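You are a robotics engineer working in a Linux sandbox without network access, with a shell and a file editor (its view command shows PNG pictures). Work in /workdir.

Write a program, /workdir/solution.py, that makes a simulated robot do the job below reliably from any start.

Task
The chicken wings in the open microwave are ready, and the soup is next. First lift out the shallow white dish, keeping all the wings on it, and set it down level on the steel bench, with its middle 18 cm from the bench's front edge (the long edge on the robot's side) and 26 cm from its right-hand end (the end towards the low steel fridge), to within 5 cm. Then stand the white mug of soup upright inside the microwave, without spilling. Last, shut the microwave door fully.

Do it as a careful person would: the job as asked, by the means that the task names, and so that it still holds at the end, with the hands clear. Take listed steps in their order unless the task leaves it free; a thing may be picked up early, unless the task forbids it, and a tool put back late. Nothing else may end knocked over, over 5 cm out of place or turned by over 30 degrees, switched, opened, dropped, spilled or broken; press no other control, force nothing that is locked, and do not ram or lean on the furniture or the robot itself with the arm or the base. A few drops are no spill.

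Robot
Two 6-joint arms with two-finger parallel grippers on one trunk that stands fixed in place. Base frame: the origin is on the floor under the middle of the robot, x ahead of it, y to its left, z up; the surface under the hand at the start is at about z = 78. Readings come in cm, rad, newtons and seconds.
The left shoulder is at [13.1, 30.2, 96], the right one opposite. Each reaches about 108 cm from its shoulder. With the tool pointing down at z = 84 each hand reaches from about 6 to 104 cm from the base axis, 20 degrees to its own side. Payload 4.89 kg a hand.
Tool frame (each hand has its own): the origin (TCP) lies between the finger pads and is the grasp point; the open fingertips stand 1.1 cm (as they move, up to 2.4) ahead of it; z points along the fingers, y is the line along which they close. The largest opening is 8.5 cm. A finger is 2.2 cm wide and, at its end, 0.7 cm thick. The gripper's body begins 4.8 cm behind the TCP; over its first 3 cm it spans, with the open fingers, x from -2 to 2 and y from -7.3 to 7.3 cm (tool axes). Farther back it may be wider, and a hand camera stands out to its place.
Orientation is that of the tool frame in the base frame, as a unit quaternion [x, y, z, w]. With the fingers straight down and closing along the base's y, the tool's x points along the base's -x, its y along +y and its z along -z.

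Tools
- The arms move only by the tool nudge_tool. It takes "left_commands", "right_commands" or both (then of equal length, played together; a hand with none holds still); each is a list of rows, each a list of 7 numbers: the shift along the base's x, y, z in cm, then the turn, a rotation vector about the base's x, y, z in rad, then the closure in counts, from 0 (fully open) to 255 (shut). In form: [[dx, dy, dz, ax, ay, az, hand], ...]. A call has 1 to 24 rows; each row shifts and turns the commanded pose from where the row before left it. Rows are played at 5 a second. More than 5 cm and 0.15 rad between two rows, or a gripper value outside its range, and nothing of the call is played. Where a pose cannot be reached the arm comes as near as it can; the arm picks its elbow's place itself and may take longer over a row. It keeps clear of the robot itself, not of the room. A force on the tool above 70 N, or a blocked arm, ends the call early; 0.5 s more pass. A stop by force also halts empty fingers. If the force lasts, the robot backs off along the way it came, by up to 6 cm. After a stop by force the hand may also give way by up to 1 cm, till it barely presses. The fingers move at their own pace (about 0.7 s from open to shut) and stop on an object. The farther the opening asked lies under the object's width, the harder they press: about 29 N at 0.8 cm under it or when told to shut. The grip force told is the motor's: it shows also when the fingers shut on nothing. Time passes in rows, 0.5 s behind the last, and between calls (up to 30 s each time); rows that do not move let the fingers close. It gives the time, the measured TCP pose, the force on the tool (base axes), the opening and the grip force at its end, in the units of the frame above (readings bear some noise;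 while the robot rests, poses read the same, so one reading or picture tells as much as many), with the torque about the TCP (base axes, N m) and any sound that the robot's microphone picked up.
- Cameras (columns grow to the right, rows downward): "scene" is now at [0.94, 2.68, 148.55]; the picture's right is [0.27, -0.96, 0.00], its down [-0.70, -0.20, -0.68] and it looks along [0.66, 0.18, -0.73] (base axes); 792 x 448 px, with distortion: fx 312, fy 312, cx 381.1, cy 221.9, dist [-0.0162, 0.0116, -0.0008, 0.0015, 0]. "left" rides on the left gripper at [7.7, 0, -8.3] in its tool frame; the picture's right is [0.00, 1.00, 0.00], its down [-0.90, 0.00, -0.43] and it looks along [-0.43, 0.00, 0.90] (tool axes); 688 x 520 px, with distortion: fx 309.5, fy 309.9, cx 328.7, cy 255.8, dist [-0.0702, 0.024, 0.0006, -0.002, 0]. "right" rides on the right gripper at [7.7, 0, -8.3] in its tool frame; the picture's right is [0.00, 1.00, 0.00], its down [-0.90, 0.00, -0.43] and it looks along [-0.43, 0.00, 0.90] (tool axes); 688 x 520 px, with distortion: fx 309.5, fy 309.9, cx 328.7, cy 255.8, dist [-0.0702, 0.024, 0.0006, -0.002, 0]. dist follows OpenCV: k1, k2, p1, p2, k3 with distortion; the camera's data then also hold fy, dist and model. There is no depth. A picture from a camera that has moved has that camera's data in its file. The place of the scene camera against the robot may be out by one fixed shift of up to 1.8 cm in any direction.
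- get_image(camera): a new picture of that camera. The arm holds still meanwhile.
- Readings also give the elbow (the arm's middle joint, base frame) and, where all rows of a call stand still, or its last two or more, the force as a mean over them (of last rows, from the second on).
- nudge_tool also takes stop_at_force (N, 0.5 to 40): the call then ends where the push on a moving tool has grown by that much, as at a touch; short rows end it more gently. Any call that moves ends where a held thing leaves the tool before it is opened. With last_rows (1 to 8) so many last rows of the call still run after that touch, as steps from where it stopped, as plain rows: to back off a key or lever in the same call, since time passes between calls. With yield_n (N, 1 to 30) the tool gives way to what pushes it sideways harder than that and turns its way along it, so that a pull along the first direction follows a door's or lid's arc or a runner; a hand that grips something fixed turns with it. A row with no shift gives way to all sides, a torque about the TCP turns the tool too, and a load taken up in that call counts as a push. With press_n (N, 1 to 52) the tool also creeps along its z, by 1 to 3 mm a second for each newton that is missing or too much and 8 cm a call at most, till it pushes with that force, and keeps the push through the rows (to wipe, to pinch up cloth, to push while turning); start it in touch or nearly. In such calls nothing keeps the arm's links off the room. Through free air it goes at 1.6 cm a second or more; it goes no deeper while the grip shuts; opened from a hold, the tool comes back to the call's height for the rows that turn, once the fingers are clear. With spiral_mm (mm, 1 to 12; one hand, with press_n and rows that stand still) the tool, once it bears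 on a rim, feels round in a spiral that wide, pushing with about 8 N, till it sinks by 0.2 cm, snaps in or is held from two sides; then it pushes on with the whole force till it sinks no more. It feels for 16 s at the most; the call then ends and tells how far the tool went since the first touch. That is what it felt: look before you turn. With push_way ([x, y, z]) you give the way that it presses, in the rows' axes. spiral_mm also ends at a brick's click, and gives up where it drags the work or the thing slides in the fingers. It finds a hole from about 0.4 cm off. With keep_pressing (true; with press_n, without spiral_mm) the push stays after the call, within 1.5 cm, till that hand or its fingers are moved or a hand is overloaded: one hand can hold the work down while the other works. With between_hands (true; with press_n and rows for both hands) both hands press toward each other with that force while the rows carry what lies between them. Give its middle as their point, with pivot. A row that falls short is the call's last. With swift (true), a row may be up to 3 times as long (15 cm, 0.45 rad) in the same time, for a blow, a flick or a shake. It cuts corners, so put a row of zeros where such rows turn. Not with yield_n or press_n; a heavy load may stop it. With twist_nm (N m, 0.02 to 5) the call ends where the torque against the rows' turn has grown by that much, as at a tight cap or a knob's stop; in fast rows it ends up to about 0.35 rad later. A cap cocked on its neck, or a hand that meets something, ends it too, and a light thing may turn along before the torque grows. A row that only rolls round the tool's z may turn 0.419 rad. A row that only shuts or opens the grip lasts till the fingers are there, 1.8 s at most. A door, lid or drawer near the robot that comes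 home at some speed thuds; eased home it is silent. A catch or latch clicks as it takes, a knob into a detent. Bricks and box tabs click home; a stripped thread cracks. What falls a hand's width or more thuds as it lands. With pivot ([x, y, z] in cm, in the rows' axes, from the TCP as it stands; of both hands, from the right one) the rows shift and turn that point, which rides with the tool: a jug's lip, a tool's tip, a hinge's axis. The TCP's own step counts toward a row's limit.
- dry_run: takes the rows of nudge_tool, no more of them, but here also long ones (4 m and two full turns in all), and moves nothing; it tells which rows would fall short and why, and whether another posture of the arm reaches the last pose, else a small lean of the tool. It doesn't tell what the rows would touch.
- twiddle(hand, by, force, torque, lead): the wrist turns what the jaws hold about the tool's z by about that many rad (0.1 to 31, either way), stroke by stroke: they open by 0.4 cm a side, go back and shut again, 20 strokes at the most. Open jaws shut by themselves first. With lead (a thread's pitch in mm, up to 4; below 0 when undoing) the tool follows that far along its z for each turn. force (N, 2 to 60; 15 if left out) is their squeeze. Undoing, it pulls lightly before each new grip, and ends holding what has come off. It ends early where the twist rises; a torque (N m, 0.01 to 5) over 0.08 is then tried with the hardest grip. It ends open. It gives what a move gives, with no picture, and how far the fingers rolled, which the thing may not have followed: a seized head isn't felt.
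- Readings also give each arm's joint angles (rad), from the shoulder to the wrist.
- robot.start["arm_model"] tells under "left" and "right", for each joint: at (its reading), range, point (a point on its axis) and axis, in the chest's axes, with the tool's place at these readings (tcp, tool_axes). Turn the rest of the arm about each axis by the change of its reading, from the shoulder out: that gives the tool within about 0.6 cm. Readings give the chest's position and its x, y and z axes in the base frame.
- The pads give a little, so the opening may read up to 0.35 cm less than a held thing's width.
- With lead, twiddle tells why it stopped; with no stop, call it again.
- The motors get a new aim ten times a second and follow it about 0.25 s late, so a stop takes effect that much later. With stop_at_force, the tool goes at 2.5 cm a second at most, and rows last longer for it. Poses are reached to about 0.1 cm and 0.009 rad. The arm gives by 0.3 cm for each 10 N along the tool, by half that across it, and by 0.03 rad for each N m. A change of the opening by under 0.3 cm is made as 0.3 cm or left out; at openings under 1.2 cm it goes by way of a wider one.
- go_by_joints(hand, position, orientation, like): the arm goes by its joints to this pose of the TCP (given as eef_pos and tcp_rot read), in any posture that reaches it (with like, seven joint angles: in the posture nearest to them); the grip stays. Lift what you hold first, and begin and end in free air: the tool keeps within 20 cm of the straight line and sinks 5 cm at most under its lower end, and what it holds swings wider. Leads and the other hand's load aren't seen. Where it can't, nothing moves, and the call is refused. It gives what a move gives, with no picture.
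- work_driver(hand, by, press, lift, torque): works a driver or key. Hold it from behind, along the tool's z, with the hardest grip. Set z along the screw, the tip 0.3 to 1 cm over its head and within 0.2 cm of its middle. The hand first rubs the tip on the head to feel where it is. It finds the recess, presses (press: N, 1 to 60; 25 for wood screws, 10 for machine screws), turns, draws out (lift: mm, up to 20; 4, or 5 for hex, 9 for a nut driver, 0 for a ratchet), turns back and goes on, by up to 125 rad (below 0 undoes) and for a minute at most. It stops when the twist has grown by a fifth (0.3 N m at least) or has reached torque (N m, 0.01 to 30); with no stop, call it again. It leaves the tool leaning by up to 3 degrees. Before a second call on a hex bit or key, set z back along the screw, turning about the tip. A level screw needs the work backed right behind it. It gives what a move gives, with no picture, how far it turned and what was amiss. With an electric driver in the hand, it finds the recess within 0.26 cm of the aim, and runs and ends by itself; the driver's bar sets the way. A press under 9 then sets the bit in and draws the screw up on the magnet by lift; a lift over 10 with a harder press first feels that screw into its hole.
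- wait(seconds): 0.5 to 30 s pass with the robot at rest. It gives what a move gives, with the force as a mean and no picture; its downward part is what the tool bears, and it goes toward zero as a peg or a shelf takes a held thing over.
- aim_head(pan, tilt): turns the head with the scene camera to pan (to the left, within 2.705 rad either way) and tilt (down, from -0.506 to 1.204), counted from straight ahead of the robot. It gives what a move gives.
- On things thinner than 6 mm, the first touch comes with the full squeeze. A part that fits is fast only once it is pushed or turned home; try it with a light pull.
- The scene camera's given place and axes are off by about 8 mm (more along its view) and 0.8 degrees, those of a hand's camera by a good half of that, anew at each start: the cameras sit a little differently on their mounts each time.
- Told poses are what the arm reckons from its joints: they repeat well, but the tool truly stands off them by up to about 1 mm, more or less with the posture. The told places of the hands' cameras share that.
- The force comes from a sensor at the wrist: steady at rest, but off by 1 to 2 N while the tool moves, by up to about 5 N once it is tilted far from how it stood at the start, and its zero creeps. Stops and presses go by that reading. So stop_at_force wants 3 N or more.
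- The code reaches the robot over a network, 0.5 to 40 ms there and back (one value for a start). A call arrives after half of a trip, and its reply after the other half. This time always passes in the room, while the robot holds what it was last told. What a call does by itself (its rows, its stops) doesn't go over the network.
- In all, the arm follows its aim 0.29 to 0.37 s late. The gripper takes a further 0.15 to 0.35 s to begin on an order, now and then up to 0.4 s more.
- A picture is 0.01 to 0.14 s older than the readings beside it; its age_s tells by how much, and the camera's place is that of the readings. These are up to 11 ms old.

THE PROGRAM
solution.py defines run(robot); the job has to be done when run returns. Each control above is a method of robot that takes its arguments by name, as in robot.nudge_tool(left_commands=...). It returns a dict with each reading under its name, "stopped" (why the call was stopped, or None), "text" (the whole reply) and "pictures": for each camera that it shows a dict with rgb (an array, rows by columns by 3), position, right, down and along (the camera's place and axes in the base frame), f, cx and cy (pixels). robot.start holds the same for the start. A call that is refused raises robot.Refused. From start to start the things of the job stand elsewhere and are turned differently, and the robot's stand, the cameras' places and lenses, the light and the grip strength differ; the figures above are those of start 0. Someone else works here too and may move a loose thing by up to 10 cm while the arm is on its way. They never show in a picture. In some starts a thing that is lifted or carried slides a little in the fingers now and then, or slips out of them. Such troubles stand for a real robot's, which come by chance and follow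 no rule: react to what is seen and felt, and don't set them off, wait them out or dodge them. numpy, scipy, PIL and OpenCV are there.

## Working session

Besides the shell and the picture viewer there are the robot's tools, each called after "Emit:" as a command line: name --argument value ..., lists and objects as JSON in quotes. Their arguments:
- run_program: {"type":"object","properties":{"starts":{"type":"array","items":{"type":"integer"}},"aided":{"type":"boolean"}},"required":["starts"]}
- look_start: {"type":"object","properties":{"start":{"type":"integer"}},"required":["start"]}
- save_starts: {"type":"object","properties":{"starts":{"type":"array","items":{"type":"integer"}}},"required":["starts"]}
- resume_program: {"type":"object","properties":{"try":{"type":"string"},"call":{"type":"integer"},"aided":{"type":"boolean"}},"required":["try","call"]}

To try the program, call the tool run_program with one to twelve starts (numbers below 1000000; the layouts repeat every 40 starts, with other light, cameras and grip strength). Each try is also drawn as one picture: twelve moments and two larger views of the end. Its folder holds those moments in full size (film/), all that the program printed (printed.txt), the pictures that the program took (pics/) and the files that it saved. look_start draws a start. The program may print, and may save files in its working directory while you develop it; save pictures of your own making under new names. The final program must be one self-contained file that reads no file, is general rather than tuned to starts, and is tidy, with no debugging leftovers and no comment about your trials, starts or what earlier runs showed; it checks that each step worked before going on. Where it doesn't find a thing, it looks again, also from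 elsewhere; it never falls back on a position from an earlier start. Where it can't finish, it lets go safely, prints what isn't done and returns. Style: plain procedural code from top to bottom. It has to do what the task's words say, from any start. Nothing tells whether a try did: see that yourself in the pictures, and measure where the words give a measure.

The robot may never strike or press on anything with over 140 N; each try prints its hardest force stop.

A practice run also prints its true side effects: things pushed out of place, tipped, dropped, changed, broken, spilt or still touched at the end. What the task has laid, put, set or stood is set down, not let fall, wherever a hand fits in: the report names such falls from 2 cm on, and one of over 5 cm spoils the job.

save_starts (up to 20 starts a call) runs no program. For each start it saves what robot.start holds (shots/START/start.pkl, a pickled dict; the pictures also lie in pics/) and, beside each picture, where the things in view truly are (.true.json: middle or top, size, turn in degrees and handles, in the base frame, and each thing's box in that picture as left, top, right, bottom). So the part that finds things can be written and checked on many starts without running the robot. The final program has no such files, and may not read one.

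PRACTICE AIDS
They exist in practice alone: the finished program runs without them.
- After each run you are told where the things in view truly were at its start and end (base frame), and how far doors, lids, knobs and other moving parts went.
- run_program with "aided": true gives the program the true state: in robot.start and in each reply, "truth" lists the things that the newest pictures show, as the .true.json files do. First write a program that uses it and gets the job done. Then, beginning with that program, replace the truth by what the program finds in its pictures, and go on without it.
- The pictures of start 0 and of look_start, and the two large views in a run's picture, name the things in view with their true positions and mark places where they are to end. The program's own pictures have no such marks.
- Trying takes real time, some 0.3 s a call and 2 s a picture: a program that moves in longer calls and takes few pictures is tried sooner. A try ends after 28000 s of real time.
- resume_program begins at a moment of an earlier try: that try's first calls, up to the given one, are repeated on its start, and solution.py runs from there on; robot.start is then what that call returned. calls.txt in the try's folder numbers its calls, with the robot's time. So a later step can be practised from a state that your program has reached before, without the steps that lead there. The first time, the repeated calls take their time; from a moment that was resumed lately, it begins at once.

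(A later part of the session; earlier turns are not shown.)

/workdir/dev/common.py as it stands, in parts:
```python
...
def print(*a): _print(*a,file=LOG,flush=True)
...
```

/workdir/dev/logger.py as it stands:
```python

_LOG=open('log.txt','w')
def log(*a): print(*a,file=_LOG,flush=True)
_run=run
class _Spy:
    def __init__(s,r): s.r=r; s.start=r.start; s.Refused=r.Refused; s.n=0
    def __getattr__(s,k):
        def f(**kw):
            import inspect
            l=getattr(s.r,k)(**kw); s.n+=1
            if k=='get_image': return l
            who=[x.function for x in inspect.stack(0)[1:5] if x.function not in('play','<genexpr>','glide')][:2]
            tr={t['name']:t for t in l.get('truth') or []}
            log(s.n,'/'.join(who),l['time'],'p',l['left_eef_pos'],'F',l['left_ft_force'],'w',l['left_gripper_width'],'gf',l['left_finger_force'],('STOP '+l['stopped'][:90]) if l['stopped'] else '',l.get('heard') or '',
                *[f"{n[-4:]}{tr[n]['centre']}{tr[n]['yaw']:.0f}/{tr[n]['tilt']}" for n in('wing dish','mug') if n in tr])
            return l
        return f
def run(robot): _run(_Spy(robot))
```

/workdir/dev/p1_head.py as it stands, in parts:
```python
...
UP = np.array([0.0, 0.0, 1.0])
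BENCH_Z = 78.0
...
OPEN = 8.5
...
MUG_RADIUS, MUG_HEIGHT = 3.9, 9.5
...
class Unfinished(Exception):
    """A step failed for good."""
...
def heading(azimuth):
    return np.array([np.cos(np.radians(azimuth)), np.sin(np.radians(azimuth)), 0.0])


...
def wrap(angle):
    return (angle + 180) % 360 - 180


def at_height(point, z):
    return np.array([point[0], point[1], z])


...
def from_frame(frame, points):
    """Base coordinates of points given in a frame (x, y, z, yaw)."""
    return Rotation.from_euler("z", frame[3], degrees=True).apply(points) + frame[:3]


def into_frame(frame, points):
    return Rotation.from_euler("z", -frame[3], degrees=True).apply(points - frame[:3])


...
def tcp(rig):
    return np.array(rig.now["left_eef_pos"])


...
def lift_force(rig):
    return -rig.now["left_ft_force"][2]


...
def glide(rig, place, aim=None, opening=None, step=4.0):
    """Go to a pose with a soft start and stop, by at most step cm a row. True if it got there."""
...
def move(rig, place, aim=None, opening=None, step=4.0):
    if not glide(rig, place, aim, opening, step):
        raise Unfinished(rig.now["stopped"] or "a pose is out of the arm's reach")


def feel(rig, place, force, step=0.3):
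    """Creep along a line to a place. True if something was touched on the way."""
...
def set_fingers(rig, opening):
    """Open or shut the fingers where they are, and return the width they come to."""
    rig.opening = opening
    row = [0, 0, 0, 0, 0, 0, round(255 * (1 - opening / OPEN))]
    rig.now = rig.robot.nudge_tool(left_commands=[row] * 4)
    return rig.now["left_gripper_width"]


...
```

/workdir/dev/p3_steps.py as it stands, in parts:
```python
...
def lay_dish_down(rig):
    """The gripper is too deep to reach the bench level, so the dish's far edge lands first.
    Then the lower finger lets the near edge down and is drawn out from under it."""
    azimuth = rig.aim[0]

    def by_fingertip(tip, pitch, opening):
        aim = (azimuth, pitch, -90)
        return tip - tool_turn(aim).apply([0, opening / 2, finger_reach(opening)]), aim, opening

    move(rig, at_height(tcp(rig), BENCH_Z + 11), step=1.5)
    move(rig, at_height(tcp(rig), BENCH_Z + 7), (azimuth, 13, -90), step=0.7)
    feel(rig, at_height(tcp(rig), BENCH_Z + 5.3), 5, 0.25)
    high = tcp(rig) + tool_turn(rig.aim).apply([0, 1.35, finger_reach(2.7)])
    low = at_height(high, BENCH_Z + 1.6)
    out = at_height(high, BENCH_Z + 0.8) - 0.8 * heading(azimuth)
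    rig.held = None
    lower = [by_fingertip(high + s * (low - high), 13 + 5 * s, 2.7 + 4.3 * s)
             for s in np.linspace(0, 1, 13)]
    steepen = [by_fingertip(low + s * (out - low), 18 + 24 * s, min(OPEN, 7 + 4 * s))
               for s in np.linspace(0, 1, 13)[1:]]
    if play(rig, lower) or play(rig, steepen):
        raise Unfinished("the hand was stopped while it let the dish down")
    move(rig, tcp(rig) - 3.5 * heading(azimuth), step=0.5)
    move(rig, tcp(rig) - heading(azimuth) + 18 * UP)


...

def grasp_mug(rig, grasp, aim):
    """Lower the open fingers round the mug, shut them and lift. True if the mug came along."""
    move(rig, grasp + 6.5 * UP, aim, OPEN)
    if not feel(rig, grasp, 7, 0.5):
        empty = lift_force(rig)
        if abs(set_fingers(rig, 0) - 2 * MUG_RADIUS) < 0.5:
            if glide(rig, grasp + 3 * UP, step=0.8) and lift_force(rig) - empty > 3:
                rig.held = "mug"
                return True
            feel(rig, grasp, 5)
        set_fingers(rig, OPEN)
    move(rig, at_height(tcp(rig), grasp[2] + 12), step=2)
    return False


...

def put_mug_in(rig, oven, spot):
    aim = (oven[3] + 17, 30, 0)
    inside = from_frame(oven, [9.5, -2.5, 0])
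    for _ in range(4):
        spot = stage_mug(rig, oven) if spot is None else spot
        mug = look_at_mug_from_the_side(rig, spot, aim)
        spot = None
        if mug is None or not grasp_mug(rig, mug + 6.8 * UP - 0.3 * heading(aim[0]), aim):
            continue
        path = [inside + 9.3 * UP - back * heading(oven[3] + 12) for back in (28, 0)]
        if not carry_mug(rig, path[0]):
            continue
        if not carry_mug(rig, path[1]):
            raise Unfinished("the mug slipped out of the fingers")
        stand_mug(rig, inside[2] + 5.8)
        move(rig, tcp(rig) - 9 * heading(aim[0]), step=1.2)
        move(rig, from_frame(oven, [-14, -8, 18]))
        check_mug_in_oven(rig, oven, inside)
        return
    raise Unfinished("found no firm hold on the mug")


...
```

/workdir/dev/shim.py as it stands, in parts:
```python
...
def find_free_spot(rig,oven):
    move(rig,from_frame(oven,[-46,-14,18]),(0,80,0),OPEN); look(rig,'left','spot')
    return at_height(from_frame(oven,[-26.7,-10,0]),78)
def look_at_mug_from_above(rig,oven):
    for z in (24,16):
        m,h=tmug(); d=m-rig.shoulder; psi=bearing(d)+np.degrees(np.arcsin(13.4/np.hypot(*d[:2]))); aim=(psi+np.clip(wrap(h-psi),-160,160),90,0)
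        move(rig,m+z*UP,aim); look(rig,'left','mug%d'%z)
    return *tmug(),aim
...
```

```bash
cd /workdir; cat > dev/lg.sh <<'E'
#!/bin/bash
# lg.sh RUN [grep pattern]
sed -E 's/, /,/g; s/stopped in row [0-9]+( \(left hand\))?: //; s/the force on the tool changed by as much as was asked[^ ]*.{0,40} (dish|mug)/force \1/; s/the force on the tool changed.*/force/; s/  +/ /g; s/^([0-9]+) (move|feel|set_fingers)\/([a-z_]+)/\1 \2:\3/; s/move://' runs/$1/log.txt | grep -E "${2:-.}"
E
chmod +x dev/lg.sh; dev/lg.sh 011_start1 'clamp|carry_dish|lay_|grasp_mug|carry_mug|stand_mug' | cut -c1-150; dev/lg.sh 011_start1 | tail -5 | cut -c1-150
```

```text
23 clamp_dish 44.4 p [88.92,27.59,96.84] F [-1.8,-1.8,2.7] w 4.44 gf 0.1 dish[104.5,31.7,96.7]-70/0 mug[40.4,30.7,82.7]124/0
24 feel:clamp_dish 48.2 p [94.66,29.06,96.88] F [-2.4,-1.5,3.2] w 4.44 gf 0.1 dish[104.5,31.7,96.7]-70/0 mug[40.4,30.7,82.7]124/0
25 clamp_dish 49.2 p [94.79,29.09,96.63] F [-2.6,-2.2,2.6] w 4.44 gf 0.1 dish[104.5,31.7,96.7]-70/0 mug[40.4,30.7,82.7]124/0
26 set_fingers:clamp_dish 51.3 p [94.78,29.1,96.69] F [-1.0,-1.7,4.6] w 2.74 gf 34.1 dish[104.5,31.7,96.8]-70/1 mug[40.4,30.7,82.7]124/0
27 clamp_dish/take_dish_out 53.3 p [94.71,29.06,99.04] F [-1.9,-1.2,-3.4] w 2.66 gf 36.1 dish[104.4,31.7,99.0]-69/1 mug[40.4,30.7,82.7]124/0
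28 carry_dish 57.7 p [75.1,25.61,99.08] F [-1.1,-1.8,-3.4] w 2.66 gf 35.7 dish[84.8,28.3,99.0]-69/0 mug[40.4,30.7,82.7]124/0
29 carry_dish 61.0 p [54.29,16.03,99.08] F [-2.0,-0.9,-2.7] w 2.66 gf 35.7 dish[64.4,16.6,99.0]-82/0 mug[40.4,30.7,82.7]124/0
30 carry_dish 64.2 p [33.64,6.57,99.07] F [-1.9,-1.2,-3.5] w 2.63 gf 35.5 dish[43.0,4.8,99.3]-95/2 mug[40.4,30.7,82.7]124/0
31 lay_dish_down 67.0 p [33.62,6.58,89.04] F [-1.4,-0.9,-3.5] w 2.63 gf 35.1 dish[43.0,4.9,89.3]-95/2 mug[40.4,30.7,82.7]124/0
32 lay_dish_down 69.5 p [33.67,6.59,84.98] F [-1.3,-1.9,-3.2] w 2.63 gf 34.7 dish[42.9,5.0,83.1]-95/11 mug[40.4,30.7,82.7]124/0
33 feel:lay_dish_down 71.5 p [33.66,6.66,83.31] F [-1.3,-0.9,-4.4] w 2.63 gf 35.0 dish[42.9,5.0,81.4]-95/11 mug[40.4,30.7,82.7]124/0
34 lay_dish_down/carry_dish 74.8 p [35.19,6.33,83.38] F [-2.3,-1.4,-0.3] w 7.03 gf 1.3 dish[43.1,4.9,80.4]-94/6 mug[40.4,30.7,82.7]124/0
35 lay_dish_down/carry_dish 77.8 p [36.89,6.08,82.71] F [-2.2,-1.2,-1.0] w 8.4 gf 1.6 dish[43.3,4.9,80.2]-95/5 mug[40.4,30.7,82.7]124/0
36 lay_dish_down 80.6 p [33.55,6.68,82.69] F [-0.2,-2.4,-1.5] w 8.36 gf 0.1 dish[41.3,5.2,79.6]-95/1 mug[40.4,30.7,82.7]124/0
37 lay_dish_down 82.7 p [32.47,6.88,100.8] F [-1.2,-1.1,1.6] w 8.36 gf 0.1 dish[41.8,5.0,79.4]-94/0 mug[40.4,30.7,82.7]124/0
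39 change_posture/carry_dish 91.3 p [64.73,18.11,110.26] F [-1.1,-1.7,1.2] w 8.36 gf 0.1 dish[41.8,5.0,79.4]-94/0 mug[40.4,30.7,82.7]124/0
50 grasp_mug 110.9 p [41.5,29.09,91.0] F [0.1,0.0,0.5] w 8.36 gf 0.0 dish[41.8,5.0,79.4]-94/0 mug[40.4,30.7,82.7]124/0
51 feel:grasp_mug 114.3 p [41.51,29.14,84.55] F [-0.6,0.7,0.4] w 8.36 gf 0.0 dish[41.8,5.0,79.4]-94/0 mug[40.4,30.7,82.7]124/0
52 set_fingers:grasp_mug 116.2 p [41.48,29.14,84.56] F [-0.8,0.3,0.8] w 7.7 gf 35.3 dish[41.8,5.0,79.4]-94/0 mug[40.4,30.7,82.7]124/0
53 grasp_mug/stage_mug 118.0 p [41.53,29.15,87.57] F [-1.1,0.0,0.5] w 7.77 gf 11.7 dish[41.8,5.0,79.4]-94/0 mug[40.4,30.7,82.8]124/0
54 feel:grasp_mug 119.0 p [41.52,29.15,87.58] F [-0.5,0.3,-1.4] w 7.77 gf 35.9 STOP force mug[40.4,30.7,82.8]124/0
55 set_fingers:grasp_mug 120.9 p [41.51,29.15,87.58] F [0.0,0.0,0.4] w 8.51 gf 0.0 dish[41.8,5.0,79.4]-94/0 mug[40.4,30.7,82.7]124/0
56 grasp_mug 122.9 p [41.47,29.14,96.48] F [0.2,0.0,0.0] w 8.51 gf 0.0 dish[41.8,5.0,79.4]-94/0 mug[40.4,30.7,82.7]124/0
65 grasp_mug 139.9 p [41.45,29.17,91.0] F [-0.7,0.0,1.4] w 8.51 gf 0.0 dish[41.8,5.0,79.4]-94/0 mug[40.4,30.7,82.7]124/0
66 feel:grasp_mug 143.4 p [41.49,29.14,84.56] F [0.4,0.5,0.6] w 8.51 gf 0.0 dish[41.8,5.0,79.4]-94/0 mug[40.4,30.7,82.7]124/0
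67 set_fingers:grasp_mug 145.2 p [41.5,29.15,84.56] F [0.6,0.1,0.8] w 7.7 gf 35.9 dish[41.8,5.0,79.4]-94/0 mug[40.3,30.7,82.7]124/0
68 grasp_mug/stage_mug 147.1 p [41.44,29.15,87.51] F [-0.1,-0.2,-4.7] w 7.7 gf 35.5 dish[41.8,5.0,79.4]-94/0 mug[40.3,30.7,85.7]124/0
69 carry_mug/stage_mug 152.3 p [41.43,24.06,88.48] F [0.2,-0.2,-4.5] w 7.7 gf 35.6 dish[41.8,5.0,79.4]-94/0 mug[43.2,24.6,86.7]17/1
70 carry_mug/stage_mug 157.1 p [71.94,23.97,88.72] F [-4.0,0.5,3.7] w 7.84 gf 35.9 dish[41.8,5.0,79.4]-94/0 mug[72.9,24.4,82.9]15/9
71 feel:stand_mug 158.2 p [71.94,23.99,88.72] F [-1.0,0.0,-1.9] w 7.84 gf 34.9 STOP force mug[72.9,24.4,82.9]15/9
72 feel:stand_mug 159.3 p [71.93,23.99,88.72] F [-0.7,0.1,-2.6] w 7.84 gf 35.6 STOP force mug[72.9,24.4,82.9]15/8
73 feel:stand_mug 160.3 p [71.95,23.99,88.73] F [-0.9,-0.4,-1.8] w 7.84 gf 35.2 STOP force mug[72.9,24.4,82.9]15/9
74 set_fingers:stand_mug 162.2 p [71.96,23.99,88.72] F [-0.4,-0.3,0.1] w 8.51 gf 0.1 dish[41.8,5.0,79.4]-94/0 mug[72.1,24.1,82.7]10/0
78 grasp_mug 168.7 p [69.94,23.71,91.31] F [-0.6,-2.5,3.1] w 8.51 gf 0.0 dish[41.8,5.0,79.4]-94/0 mug[72.1,24.1,82.7]10/0
79 feel:grasp_mug 172.1 p [69.91,23.7,84.78] F [-1.9,-2.7,2.4] w 8.51 gf 0.1 dish[41.8,5.0,79.4]-94/0 mug[72.1,24.1,82.7]10/0
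80 set_fingers:grasp_mug 174.2 p [69.96,23.68,84.77] F [-2.2,-1.9,1.8] w 7.84 gf 35.7 dish[41.8,5.0,79.4]-94/0 mug[72.1,24.1,82.7]11/0
81 grasp_mug/put_mug_in 176.0 p [69.96,23.7,87.78] F [-1.1,-2.0,-3.0] w 7.84 gf 35.7 dish[41.8,5.0,79.4]-94/0 mug[72.1,24.1,85.7]10/1
82 carry_mug/put_mug_in 179.4 p [80.84,25.8,104.64] F [-1.4,-2.9,-3.1] w 7.84 gf 35.8 dish[41.8,5.0,79.4]-94/0 mug[83.0,26.2,102.6]11/0
83 carry_mug/put_mug_in 184.1 p [108.2,31.46,104.58] F [-1.2,-2.2,-3.5] w 7.84 gf 35.0 dish[41.8,5.0,79.4]-94/0 mug[110.4,31.9,102.5]10/0
84 feel:stand_mug 186.8 p [108.12,31.47,102.25] F [-1.4,-1.3,-0.9] w 7.77 gf 33.1 STOP force mug[110.3,32.0,100.1]14/1
85 set_fingers:stand_mug 188.6 p [108.13,31.47,102.28] F [-0.5,-1.9,1.5] w 8.51 gf 0.0 dish[41.8,5.0,79.4]-94/0 mug[110.3,32.0,100.1]14/0
95 shut_door 208.5 p [60.92,54.15,122.64] F [0.4,0.4,1.5] w 0.0 gf 26.9 dish[41.8,5.0,79.4]-94/0 mug[110.3,32.0,100.1]14/0
96 shut_door/run 214.0 p [72.08,28.57,122.72] F [-0.3,-1.3,1.2] w 0.0 gf 26.6 dish[41.8,5.0,79.4]-94/0 mug[110.3,32.0,100.1]14/0
97 shut_door/run 218.0 p [89.95,19.67,122.67] F [-0.6,-0.6,1.9] w 0.0 gf 26.8 dish[41.8,5.0,79.4]-94/0 mug[110.3,32.0,100.1]14/0
98 feel:shut_door 222.5 p [93.04,19.28,122.74] F [-4.8,-1.8,1.2] w 0.0 gf 26.9 STOP force mug[110.3,32.0,100.1]14/0
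99 shut_door 224.4 p [78.06,19.32,122.75] F [0.0,-1.8,1.7] w 0.0 gf 26.3 dish[41.8,5.0,79.4]-94/0 mug[110.3,32.0,100.1]14/0
```

```bash
cd /workdir; cat runs/011_start1/calls.txt | sed -n 66,72p; for s in 3 8; do dev/lg.sh 011_start$s 'grasp_mug|carry_mug|stand_mug|carry_dish' | sed -E 's/F \[[^]]*\] //; s/dish\[4[0-9.]*,[0-9.]*,79.4\][^ ]* //' | cut -c1-130; done; cat > dev/x1.py <<'E'
def run(robot):
    l=robot.start
    for k in range(30):
        l=robot.nudge_tool(left_commands=[[1.0,0,0,0,0,0,255]])
        m=[t for t in l['truth'] if t['name']=='mug']
        if not m: robot.get_image(camera='left'); continue
        print(l['time'],l['left_eef_pos'][0],l['left_finger_force'],l['left_gripper_width'],round(l['left_eef_pos'][2]-m[0]['centre'][2],1),m[0]['tilt'],l['stopped'] or '',end=' | ')
E
cp solution.py dev/full_aided.py; cp dev/x1.py solution.py
```

```text
66 143.4 s nudge_tool
67 145.2 s nudge_tool
68 147.1 s nudge_tool
69 152.3 s nudge_tool
70 157.1 s nudge_tool
71 158.2 s nudge_tool
72 159.3 s nudge_tool
28 carry_dish 58.2 p [75.09,45.45,98.99] w 2.67 gf 27.6 dish[84.8,48.3,99.1]-69/1
29 carry_dish 61.5 p [54.35,34.39,98.96] w 2.67 gf 27.9 dish[64.2,36.8,99.0]-71/0
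30 carry_dish 64.8 p [33.63,23.38,99.01] w 2.67 gf 27.4 dish[43.5,25.3,99.1]-74/1
34 lay_dish_down/carry_dish 76.8 p [35.14,23.62,83.34] w 7.04 gf 1.3 dish[43.5,25.2,80.3]-74/6
35 lay_dish_down/carry_dish 79.9 p [36.84,23.96,82.69] w 8.4 gf 0.9 dish[43.6,25.3,80.1]-74/4
39 change_posture/carry_dish 93.7 p [64.75,38.06,110.28] w 8.4 gf 0.0 dish[42.0,24.8,79.4]-73/0
49 grasp_mug 111.2 p [27.36,69.52,91.02] w 8.4 gf 0.1 mug[27.3,71.4,82.7]91/0
50 feel:grasp_mug 114.7 p [27.35,69.54,84.42] w 8.4 gf 0.0 mug[27.3,71.4,82.7]91/0
51 set_fingers:grasp_mug 116.8 p [27.34,69.53,84.44] w 7.69 gf 27.6 mug[27.3,71.4,82.7]91/0
52 grasp_mug/stage_mug 118.7 p [27.34,69.48,87.52] w 7.69 gf 27.7 mug[27.3,71.3,85.8]91/1
53 carry_mug/stage_mug 123.4 p [40.77,44.09,88.47] w 7.69 gf 27.4 mug[42.5,44.6,86.7]17/0
54 carry_mug/stage_mug 128.5 p [72.03,44.12,88.47] w 7.69 gf 27.9 mug[73.8,44.6,86.8]17/0
55 feel:stand_mug 132.3 p [72.04,44.14,84.45] w 7.69 gf 26.9 STOP force mug[73.8,44.7,82.8]17/0
56 set_fingers:stand_mug 134.2 p [72.03,44.14,84.44] w 8.53 gf 0.0 mug[73.8,44.7,82.7]17/0
60 grasp_mug 142.0 p [71.7,44.07,91.3] w 8.53 gf 0.0 mug[73.8,44.7,82.7]17/0
61 feel:grasp_mug 145.5 p [71.67,44.04,84.87] w 8.53 gf 0.1 mug[73.8,44.7,82.7]17/0
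62 set_fingers:grasp_mug 147.4 p [71.68,44.03,84.88] w 7.69 gf 27.7 mug[73.8,44.7,82.7]17/0
63 grasp_mug/put_mug_in 149.3 p [71.67,44.13,87.77] w 7.69 gf 27.4 mug[73.7,44.7,85.6]17/0
64 carry_mug/put_mug_in 152.8 p [80.79,45.68,104.61] w 7.69 gf 27.8 mug[82.9,46.3,102.5]17/0
65 carry_mug/put_mug_in 157.5 p [108.18,51.59,104.55] w 7.69 gf 27.7 mug[110.2,52.2,102.4]17/0
66 feel:stand_mug 160.2 p [108.22,51.54,102.17] w 7.69 gf 27.7 STOP force mug[110.3,52.1,100.1]17/0
67 feel:stand_mug 161.4 p [108.21,51.55,102.17] w 7.69 gf 27.8 STOP force mug[110.3,52.2,100.1]17/0
68 feel:stand_mug 162.6 p [108.23,51.54,102.16] w 7.69 gf 27.8 STOP force mug[110.3,52.2,100.1]17/0
69 set_fingers:stand_mug 164.5 p [108.23,51.54,102.16] w 8.53 gf 0.0 mug[110.3,52.2,100.1]17/0
28 carry_dish 59.9 p [75.2,25.51,98.9] w 2.69 gf 30.2 dish[84.9,28.4,99.1]-69/0 mug[38.7,28.6,82.7]-108/0
29 carry_dish 63.3 p [54.43,16.08,98.94] w 2.69 gf 29.4 dish[64.5,16.7,99.1]-82/0 mug[38.7,28.6,82.7]-108/0
30 carry_dish 66.6 p [33.6,6.54,98.84] w 2.69 gf 29.8 dish[43.6,4.8,98.9]-95/0 mug[38.7,28.6,82.7]-108/0
34 lay_dish_down/carry_dish 77.4 p [35.14,6.23,83.38] w 7.07 gf 0.9 dish[43.5,4.8,80.3]-95/6 mug[38.7,28.6,82.7]-108/0
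35 lay_dish_down/carry_dish 80.5 p [36.86,5.95,82.67] w 8.35 gf 0.7 dish[43.7,4.8,80.1]-95/5 mug[38.7,28.6,82.7]-108/0
39 change_posture/carry_dish 94.4 p [64.72,18.03,110.29] w 8.32 gf 0.1 mug[38.7,28.6,82.7]-108/0
50 grasp_mug 114.0 p [39.28,30.36,90.99] w 8.32 gf 0.1 mug[38.7,28.6,82.7]-108/0
51 feel:grasp_mug 117.4 p [39.3,30.39,84.53] w 8.32 gf 0.1 mug[38.7,28.6,82.7]-108/0
52 set_fingers:grasp_mug 119.3 p [39.28,30.39,84.52] w 7.68 gf 29.7 mug[38.7,28.6,82.7]-108/0
53 grasp_mug/stage_mug 121.2 p [39.27,30.41,87.46] w 7.68 gf 29.7 mug[38.7,28.6,85.7]-108/1
54 carry_mug/stage_mug 124.7 p [39.99,27.24,88.04] w 7.81 gf 30.2 mug[41.4,25.9,82.8]-46/0
55 carry_mug/stage_mug 128.3 p [40.72,24.02,88.49] w 7.81 gf 30.1 mug[42.6,24.6,83.2]16/0
56 carry_mug/stage_mug 133.4 p [72.03,24.03,88.46] w 7.81 gf 29.7 mug[74.0,24.7,83.2]16/0
57 feel:stand_mug 134.8 p [72.1,24.02,88.03] w 7.81 gf 29.9 STOP force mug[74.0,24.7,82.8]16/0
58 set_fingers:stand_mug 136.7 p [71.99,24.01,88.03] w 8.51 gf 0.2 mug[74.0,24.7,82.7]16/0
62 grasp_mug 143.9 p [71.81,24.09,91.3] w 8.51 gf 0.1 mug[74.0,24.7,82.7]16/0
63 feel:grasp_mug 147.5 p [71.98,24.06,84.86] w 8.51 gf 0.1 mug[74.0,24.7,82.7]16/0
64 set_fingers:grasp_mug 149.4 p [71.97,24.02,84.88] w 7.71 gf 29.5 mug[74.0,24.7,82.7]16/0
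65 grasp_mug/put_mug_in 151.3 p [71.92,24.19,87.82] w 7.71 gf 29.8 mug[73.9,24.9,85.6]16/1
66 carry_mug/put_mug_in 154.7 p [80.83,25.72,104.57] w 7.71 gf 29.8 mug[82.8,26.4,102.4]16/0
67 carry_mug/put_mug_in 159.4 p [108.16,31.54,104.57] w 7.71 gf 29.3 mug[110.2,32.3,102.4]16/0
68 feel:stand_mug 162.2 p [108.24,31.54,102.18] w 7.71 gf 29.2 STOP force mug[110.2,32.3,100.1]17/0
69 set_fingers:stand_mug 164.1 p [108.23,31.54,102.17] w 8.51 gf 0.0 mug[110.2,32.3,100.1]17/0
```

Emit:
resume_program --try "011_start1" --call 69 --aided true

```text
start 1: the program ran to its end; ended at 177 s after 30 calls; force stops 0; side effects: mug is still touched; picture: runs/012_start1/film.png
truly, at the start (base frame, cm): wing dish middle [111.3, 31.4, 96.7], turned -90.0 degrees; prep bench top [59.5, 43.0, 78.0], turned -90.0 degrees; mug middle [40.4, 30.7, 82.7], turned 124.0 degrees; microwave door middle [75.4, 52.3, 108.2], turned to 85.0 degrees (shut 0.0, open 105.0)
truly, at the end (base frame, cm): wing dish middle [41.8, 5.0, 79.4], turned -94.0 degrees; prep bench top [59.5, 43.0, 78.0], turned -90.0 degrees; mug middle [73.2, 24.6, 82.8], turned 17.0 degrees; microwave door middle [75.4, 52.3, 108.2], turned to 85.0 degrees (shut 0.0, open 105.0); side plate middle [80.5, 11.0, 79.0], turned -90.0 degrees; microfibre cloth middle [59.5, 39.5, 78.3], its own corners [[51.4, 46.6, 78.1], [51.4, 46.0, 78.3], [51.8, 46.1, 78.4], [52.1, 46.4, 78.6]], 27% lying open; air filter flap middle [98.6, 27.1, 89.6], turned to 0.0 degrees (shut 0.0, open 60.0); chicken drumette middle [48.9, 7.2, 80.1], turned 109.0 degrees; double portion key middle [96.0, 7.8, 97.2], slid to -0.0 (shut 0.0, open 0.2); start key middle [96.0, 7.8, 99.8], slid to -0.0 (shut 0.0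, open 0.2); ten more seconds key middle [96.0, 4.4, 97.2], slid to -0.0 (shut 0.0, open 0.2); chicken wing flat middle [45.5, 6.0, 80.2], turned -74.0 degrees; stop key middle [96.0, 7.8, 103.1], slid to -0.0 (shut 0.0, open 0.2); number nine key middle [96.0, 5.5, 100.0], slid to -0.0 (shut 0.0, open 0.2); number zero key middle [96.0, 3.3, 100.0], slid to -0.0 (shut 0.0, open 0.2); time key middle [96.0, 7.8, 105.9], slid to -0.0 (shut 0.0, open 0.2)
truly, parts that move: microwave door turns from 0 (shut) to 105 (open) degrees: 85 at the start, 85 to 85 on the way, 85 at the end; half power key slides from 0 (shut) to 2 (open) mm: -0 at the start, -0 to -0 on the way, -0 at the end; defrost key slides from 0 (shut) to 2 (open) mm: -0 at the start, -0 to -0 on the way, -0 at the end; medium power key slides from 0 (shut) to 2 (open) mm: -0 at the start, -0 to -0 on the way, -0 at the end; full power key slides from 0 (shut) to 2 (open) mm: -0 at the start, -0 to -0 on the way, -0 at the end; number one key slides from 0 (shut) to 2 (open) mm: -0 at the start, -0 to -0 on the way, -0 at the end; number three key slides from 0 (shut) to 2 (open) mm: -0 at the start, -0 to -0 on the way, -0 at the end; number five key slides from 0 (shut) to 2 (open) mm: -0 at the start, -0 to -0 on the way, -0 at the end
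153.1 42.4 36.1 7.7 1.8 1  | 153.9 43.43 35.1 7.7 1.8 1  | 154.8 44.41 35.9 7.7 1.8 1  | 155.6 45.43 35.7 7.7 1.8 1  | 156.4 46.38 35.6 7.7 1.8 1  | 157.3 47.45 35.7 7.7 1.8 1  | 158.1 48.44 35.5 7.7 1.8 1  | 159.0 49.44 28.7 7.81 5.9 1  | 159.9 50.35 36.1 7.81 5.9 1  | 160.7 51.34 35.5 7.81 5.9 1  | 161.5 52.4 36.2 7.81 5.9 1  | 162.3 53.36 35.7 7.81 5.9 1  | 163.2 54.31 35.9 7.81 5.9 1  | 164.0 55.37 36.0 7.81 5.9 1  | 164.8 56.4 36.0 7.81 5.9 1  | 165.7 57.37 35.4 7.81 5.9 1  | 166.5 58.4 36.5 7.81 5.9 1  | 167.3 59.37 35.8 7.81 5.9 1  | 168.2 60.34 35.5 7.81 5.9 0  | 169.0 61.42 35.7 7.81 5.9 0  | 169.8 62.37 35.9 7.81 5.9 1  | 170.7 63.36 35.9 7.81 5.9 1  | 171.5 64.33 36.3 7.81 5.9 1  | 172.3 65.39 36.0 7.81 5.9 1  | 173.2 66.31 35.5 7.81 5.9 1  | 174.0 67.33 36.0 7.81 5.9 0  | 174.8 68.34 36.2 7.81 5.9 1  | 175.7 69.32 35.9 7.81 5.9 1  | 176.5 70.35 36.7 7.81 5.9 1  | 177.3 71.4 35.7 7.81 5.9 1  |
```

```bash
cd /workdir; python3 - <<'E'
import re
s=open('dev/p3_steps.py').read()
a=s.index('def grasp_mug'); b=s.index('def put_mug_in')
s=s[:a]+'''def mug_hangs(rig):
    """The fingers are on the mug and bear its weight."""
    return (abs(rig.now["left_gripper_width"] - 2 * MUG_RADIUS) < 0.5
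            and lift_force(rig) - rig.empty > 2.5)


def grasp_mug(rig, grasp, aim):
    """Lower the open fingers round the mug, shut them and lift. True if the mug came along."""
    move(rig, grasp + 6.5 * UP, aim, OPEN)
    if not feel(rig, grasp, 7, 0.5):
        rig.empty = lift_force(rig)
        if abs(set_fingers(rig, 0) - 2 * MUG_RADIUS) < 0.5:
            rig.held = "mug"
            return carry_mug(rig, grasp + 2.2 * UP, step=0.8)
        set_fingers(rig, OPEN)
    move(rig, at_height(tcp(rig), BENCH_Z + 20), step=2)
    return False


def carry_mug(rig, place, aim=None, step=2.2):
    """Carry the mug low over the bench. If it has slipped down, leave it there: False."""
    if glide(rig, place, aim, step=step) and mug_hangs(rig):
        return True
    stand_mug(rig, BENCH_Z + 5)
    move(rig, at_height(tcp(rig), BENCH_Z + 20), step=2)
    return False


def stand_mug(rig, lowest):
    """Lower the mug till it stands, with the TCP no lower than given, and let go."""
    if rig.now["left_gripper_width"] > MUG_RADIUS:
        if not feel(rig, at_height(tcp(rig), lowest), 7):
            raise Unfinished("felt nothing under the mug")
    set_fingers(rig, OPEN)
    rig.held = None


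def stage_mug(rig, oven):
    """Take the mug from above and stand it before the microwave, its handle pointing in."""
    spot = find_free_spot(rig, oven)
    for _ in range(6):
        mug, handle, aim = look_at_mug_from_above(rig, oven)
        if not grasp_mug(rig, mug + 6.5 * UP, aim):
            continue
        turned = (oven[3] + 17 - wrap(handle - aim[0]), 90, 0)
        start, end = into_frame(oven, tcp(rig)), into_frame(oven, at_height(spot, tcp(rig)[2]))
        corner = np.array([max(start[0], -58), end[1], end[2]])
        legs = np.linspace(corner, end, 2 + int(abs(end[0] - corner[0]) / 12))
        if all(carry_mug(rig, from_frame(oven, leg), turned) for leg in legs):
            stand_mug(rig, BENCH_Z + 5)
            move(rig, at_height(tcp(rig), BENCH_Z + 20), step=2)
            return spot
    raise Unfinished("found no firm hold on the mug")


'''+s[b:]
s=s.replace('''        path = [inside + 9.3 * UP - back * heading(oven[3] + 12) for back in (28, 0)]
        if not carry_mug(rig, path[0]):
            continue
        if not carry_mug(rig, path[1]):
            raise Unfinished("the mug slipped out of the fingers")
''','''        for back in (28, 0):
            move(rig, inside + 9.3 * UP - back * heading(oven[3] + 12), step=2.6)
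            if rig.now["left_gripper_width"] < MUG_RADIUS:
                raise Unfinished("the mug slipped out of the fingers")
''').replace('tcp(rig) - 3.5 * heading(azimuth), step=0.5','tcp(rig) - 4.5 * heading(azimuth), step=0.6')
open('dev/p3_steps.py','w').write(s)
s=open('dev/shim.py').read()
s=s.replace("def log_","def log_")
open('dev/shim.py','w').write(s)
s=open('dev/logger.py').read()
s=s.replace("def run(robot): _run(_Spy(robot))","def run(robot): _run(_Spy(robot))")
open('dev/logger.py','w').write(s)
E
cat dev/p1_head.py dev/shim.py dev/p3_steps.py dev/logger.py > solution.py
```

```text
(no output)
```

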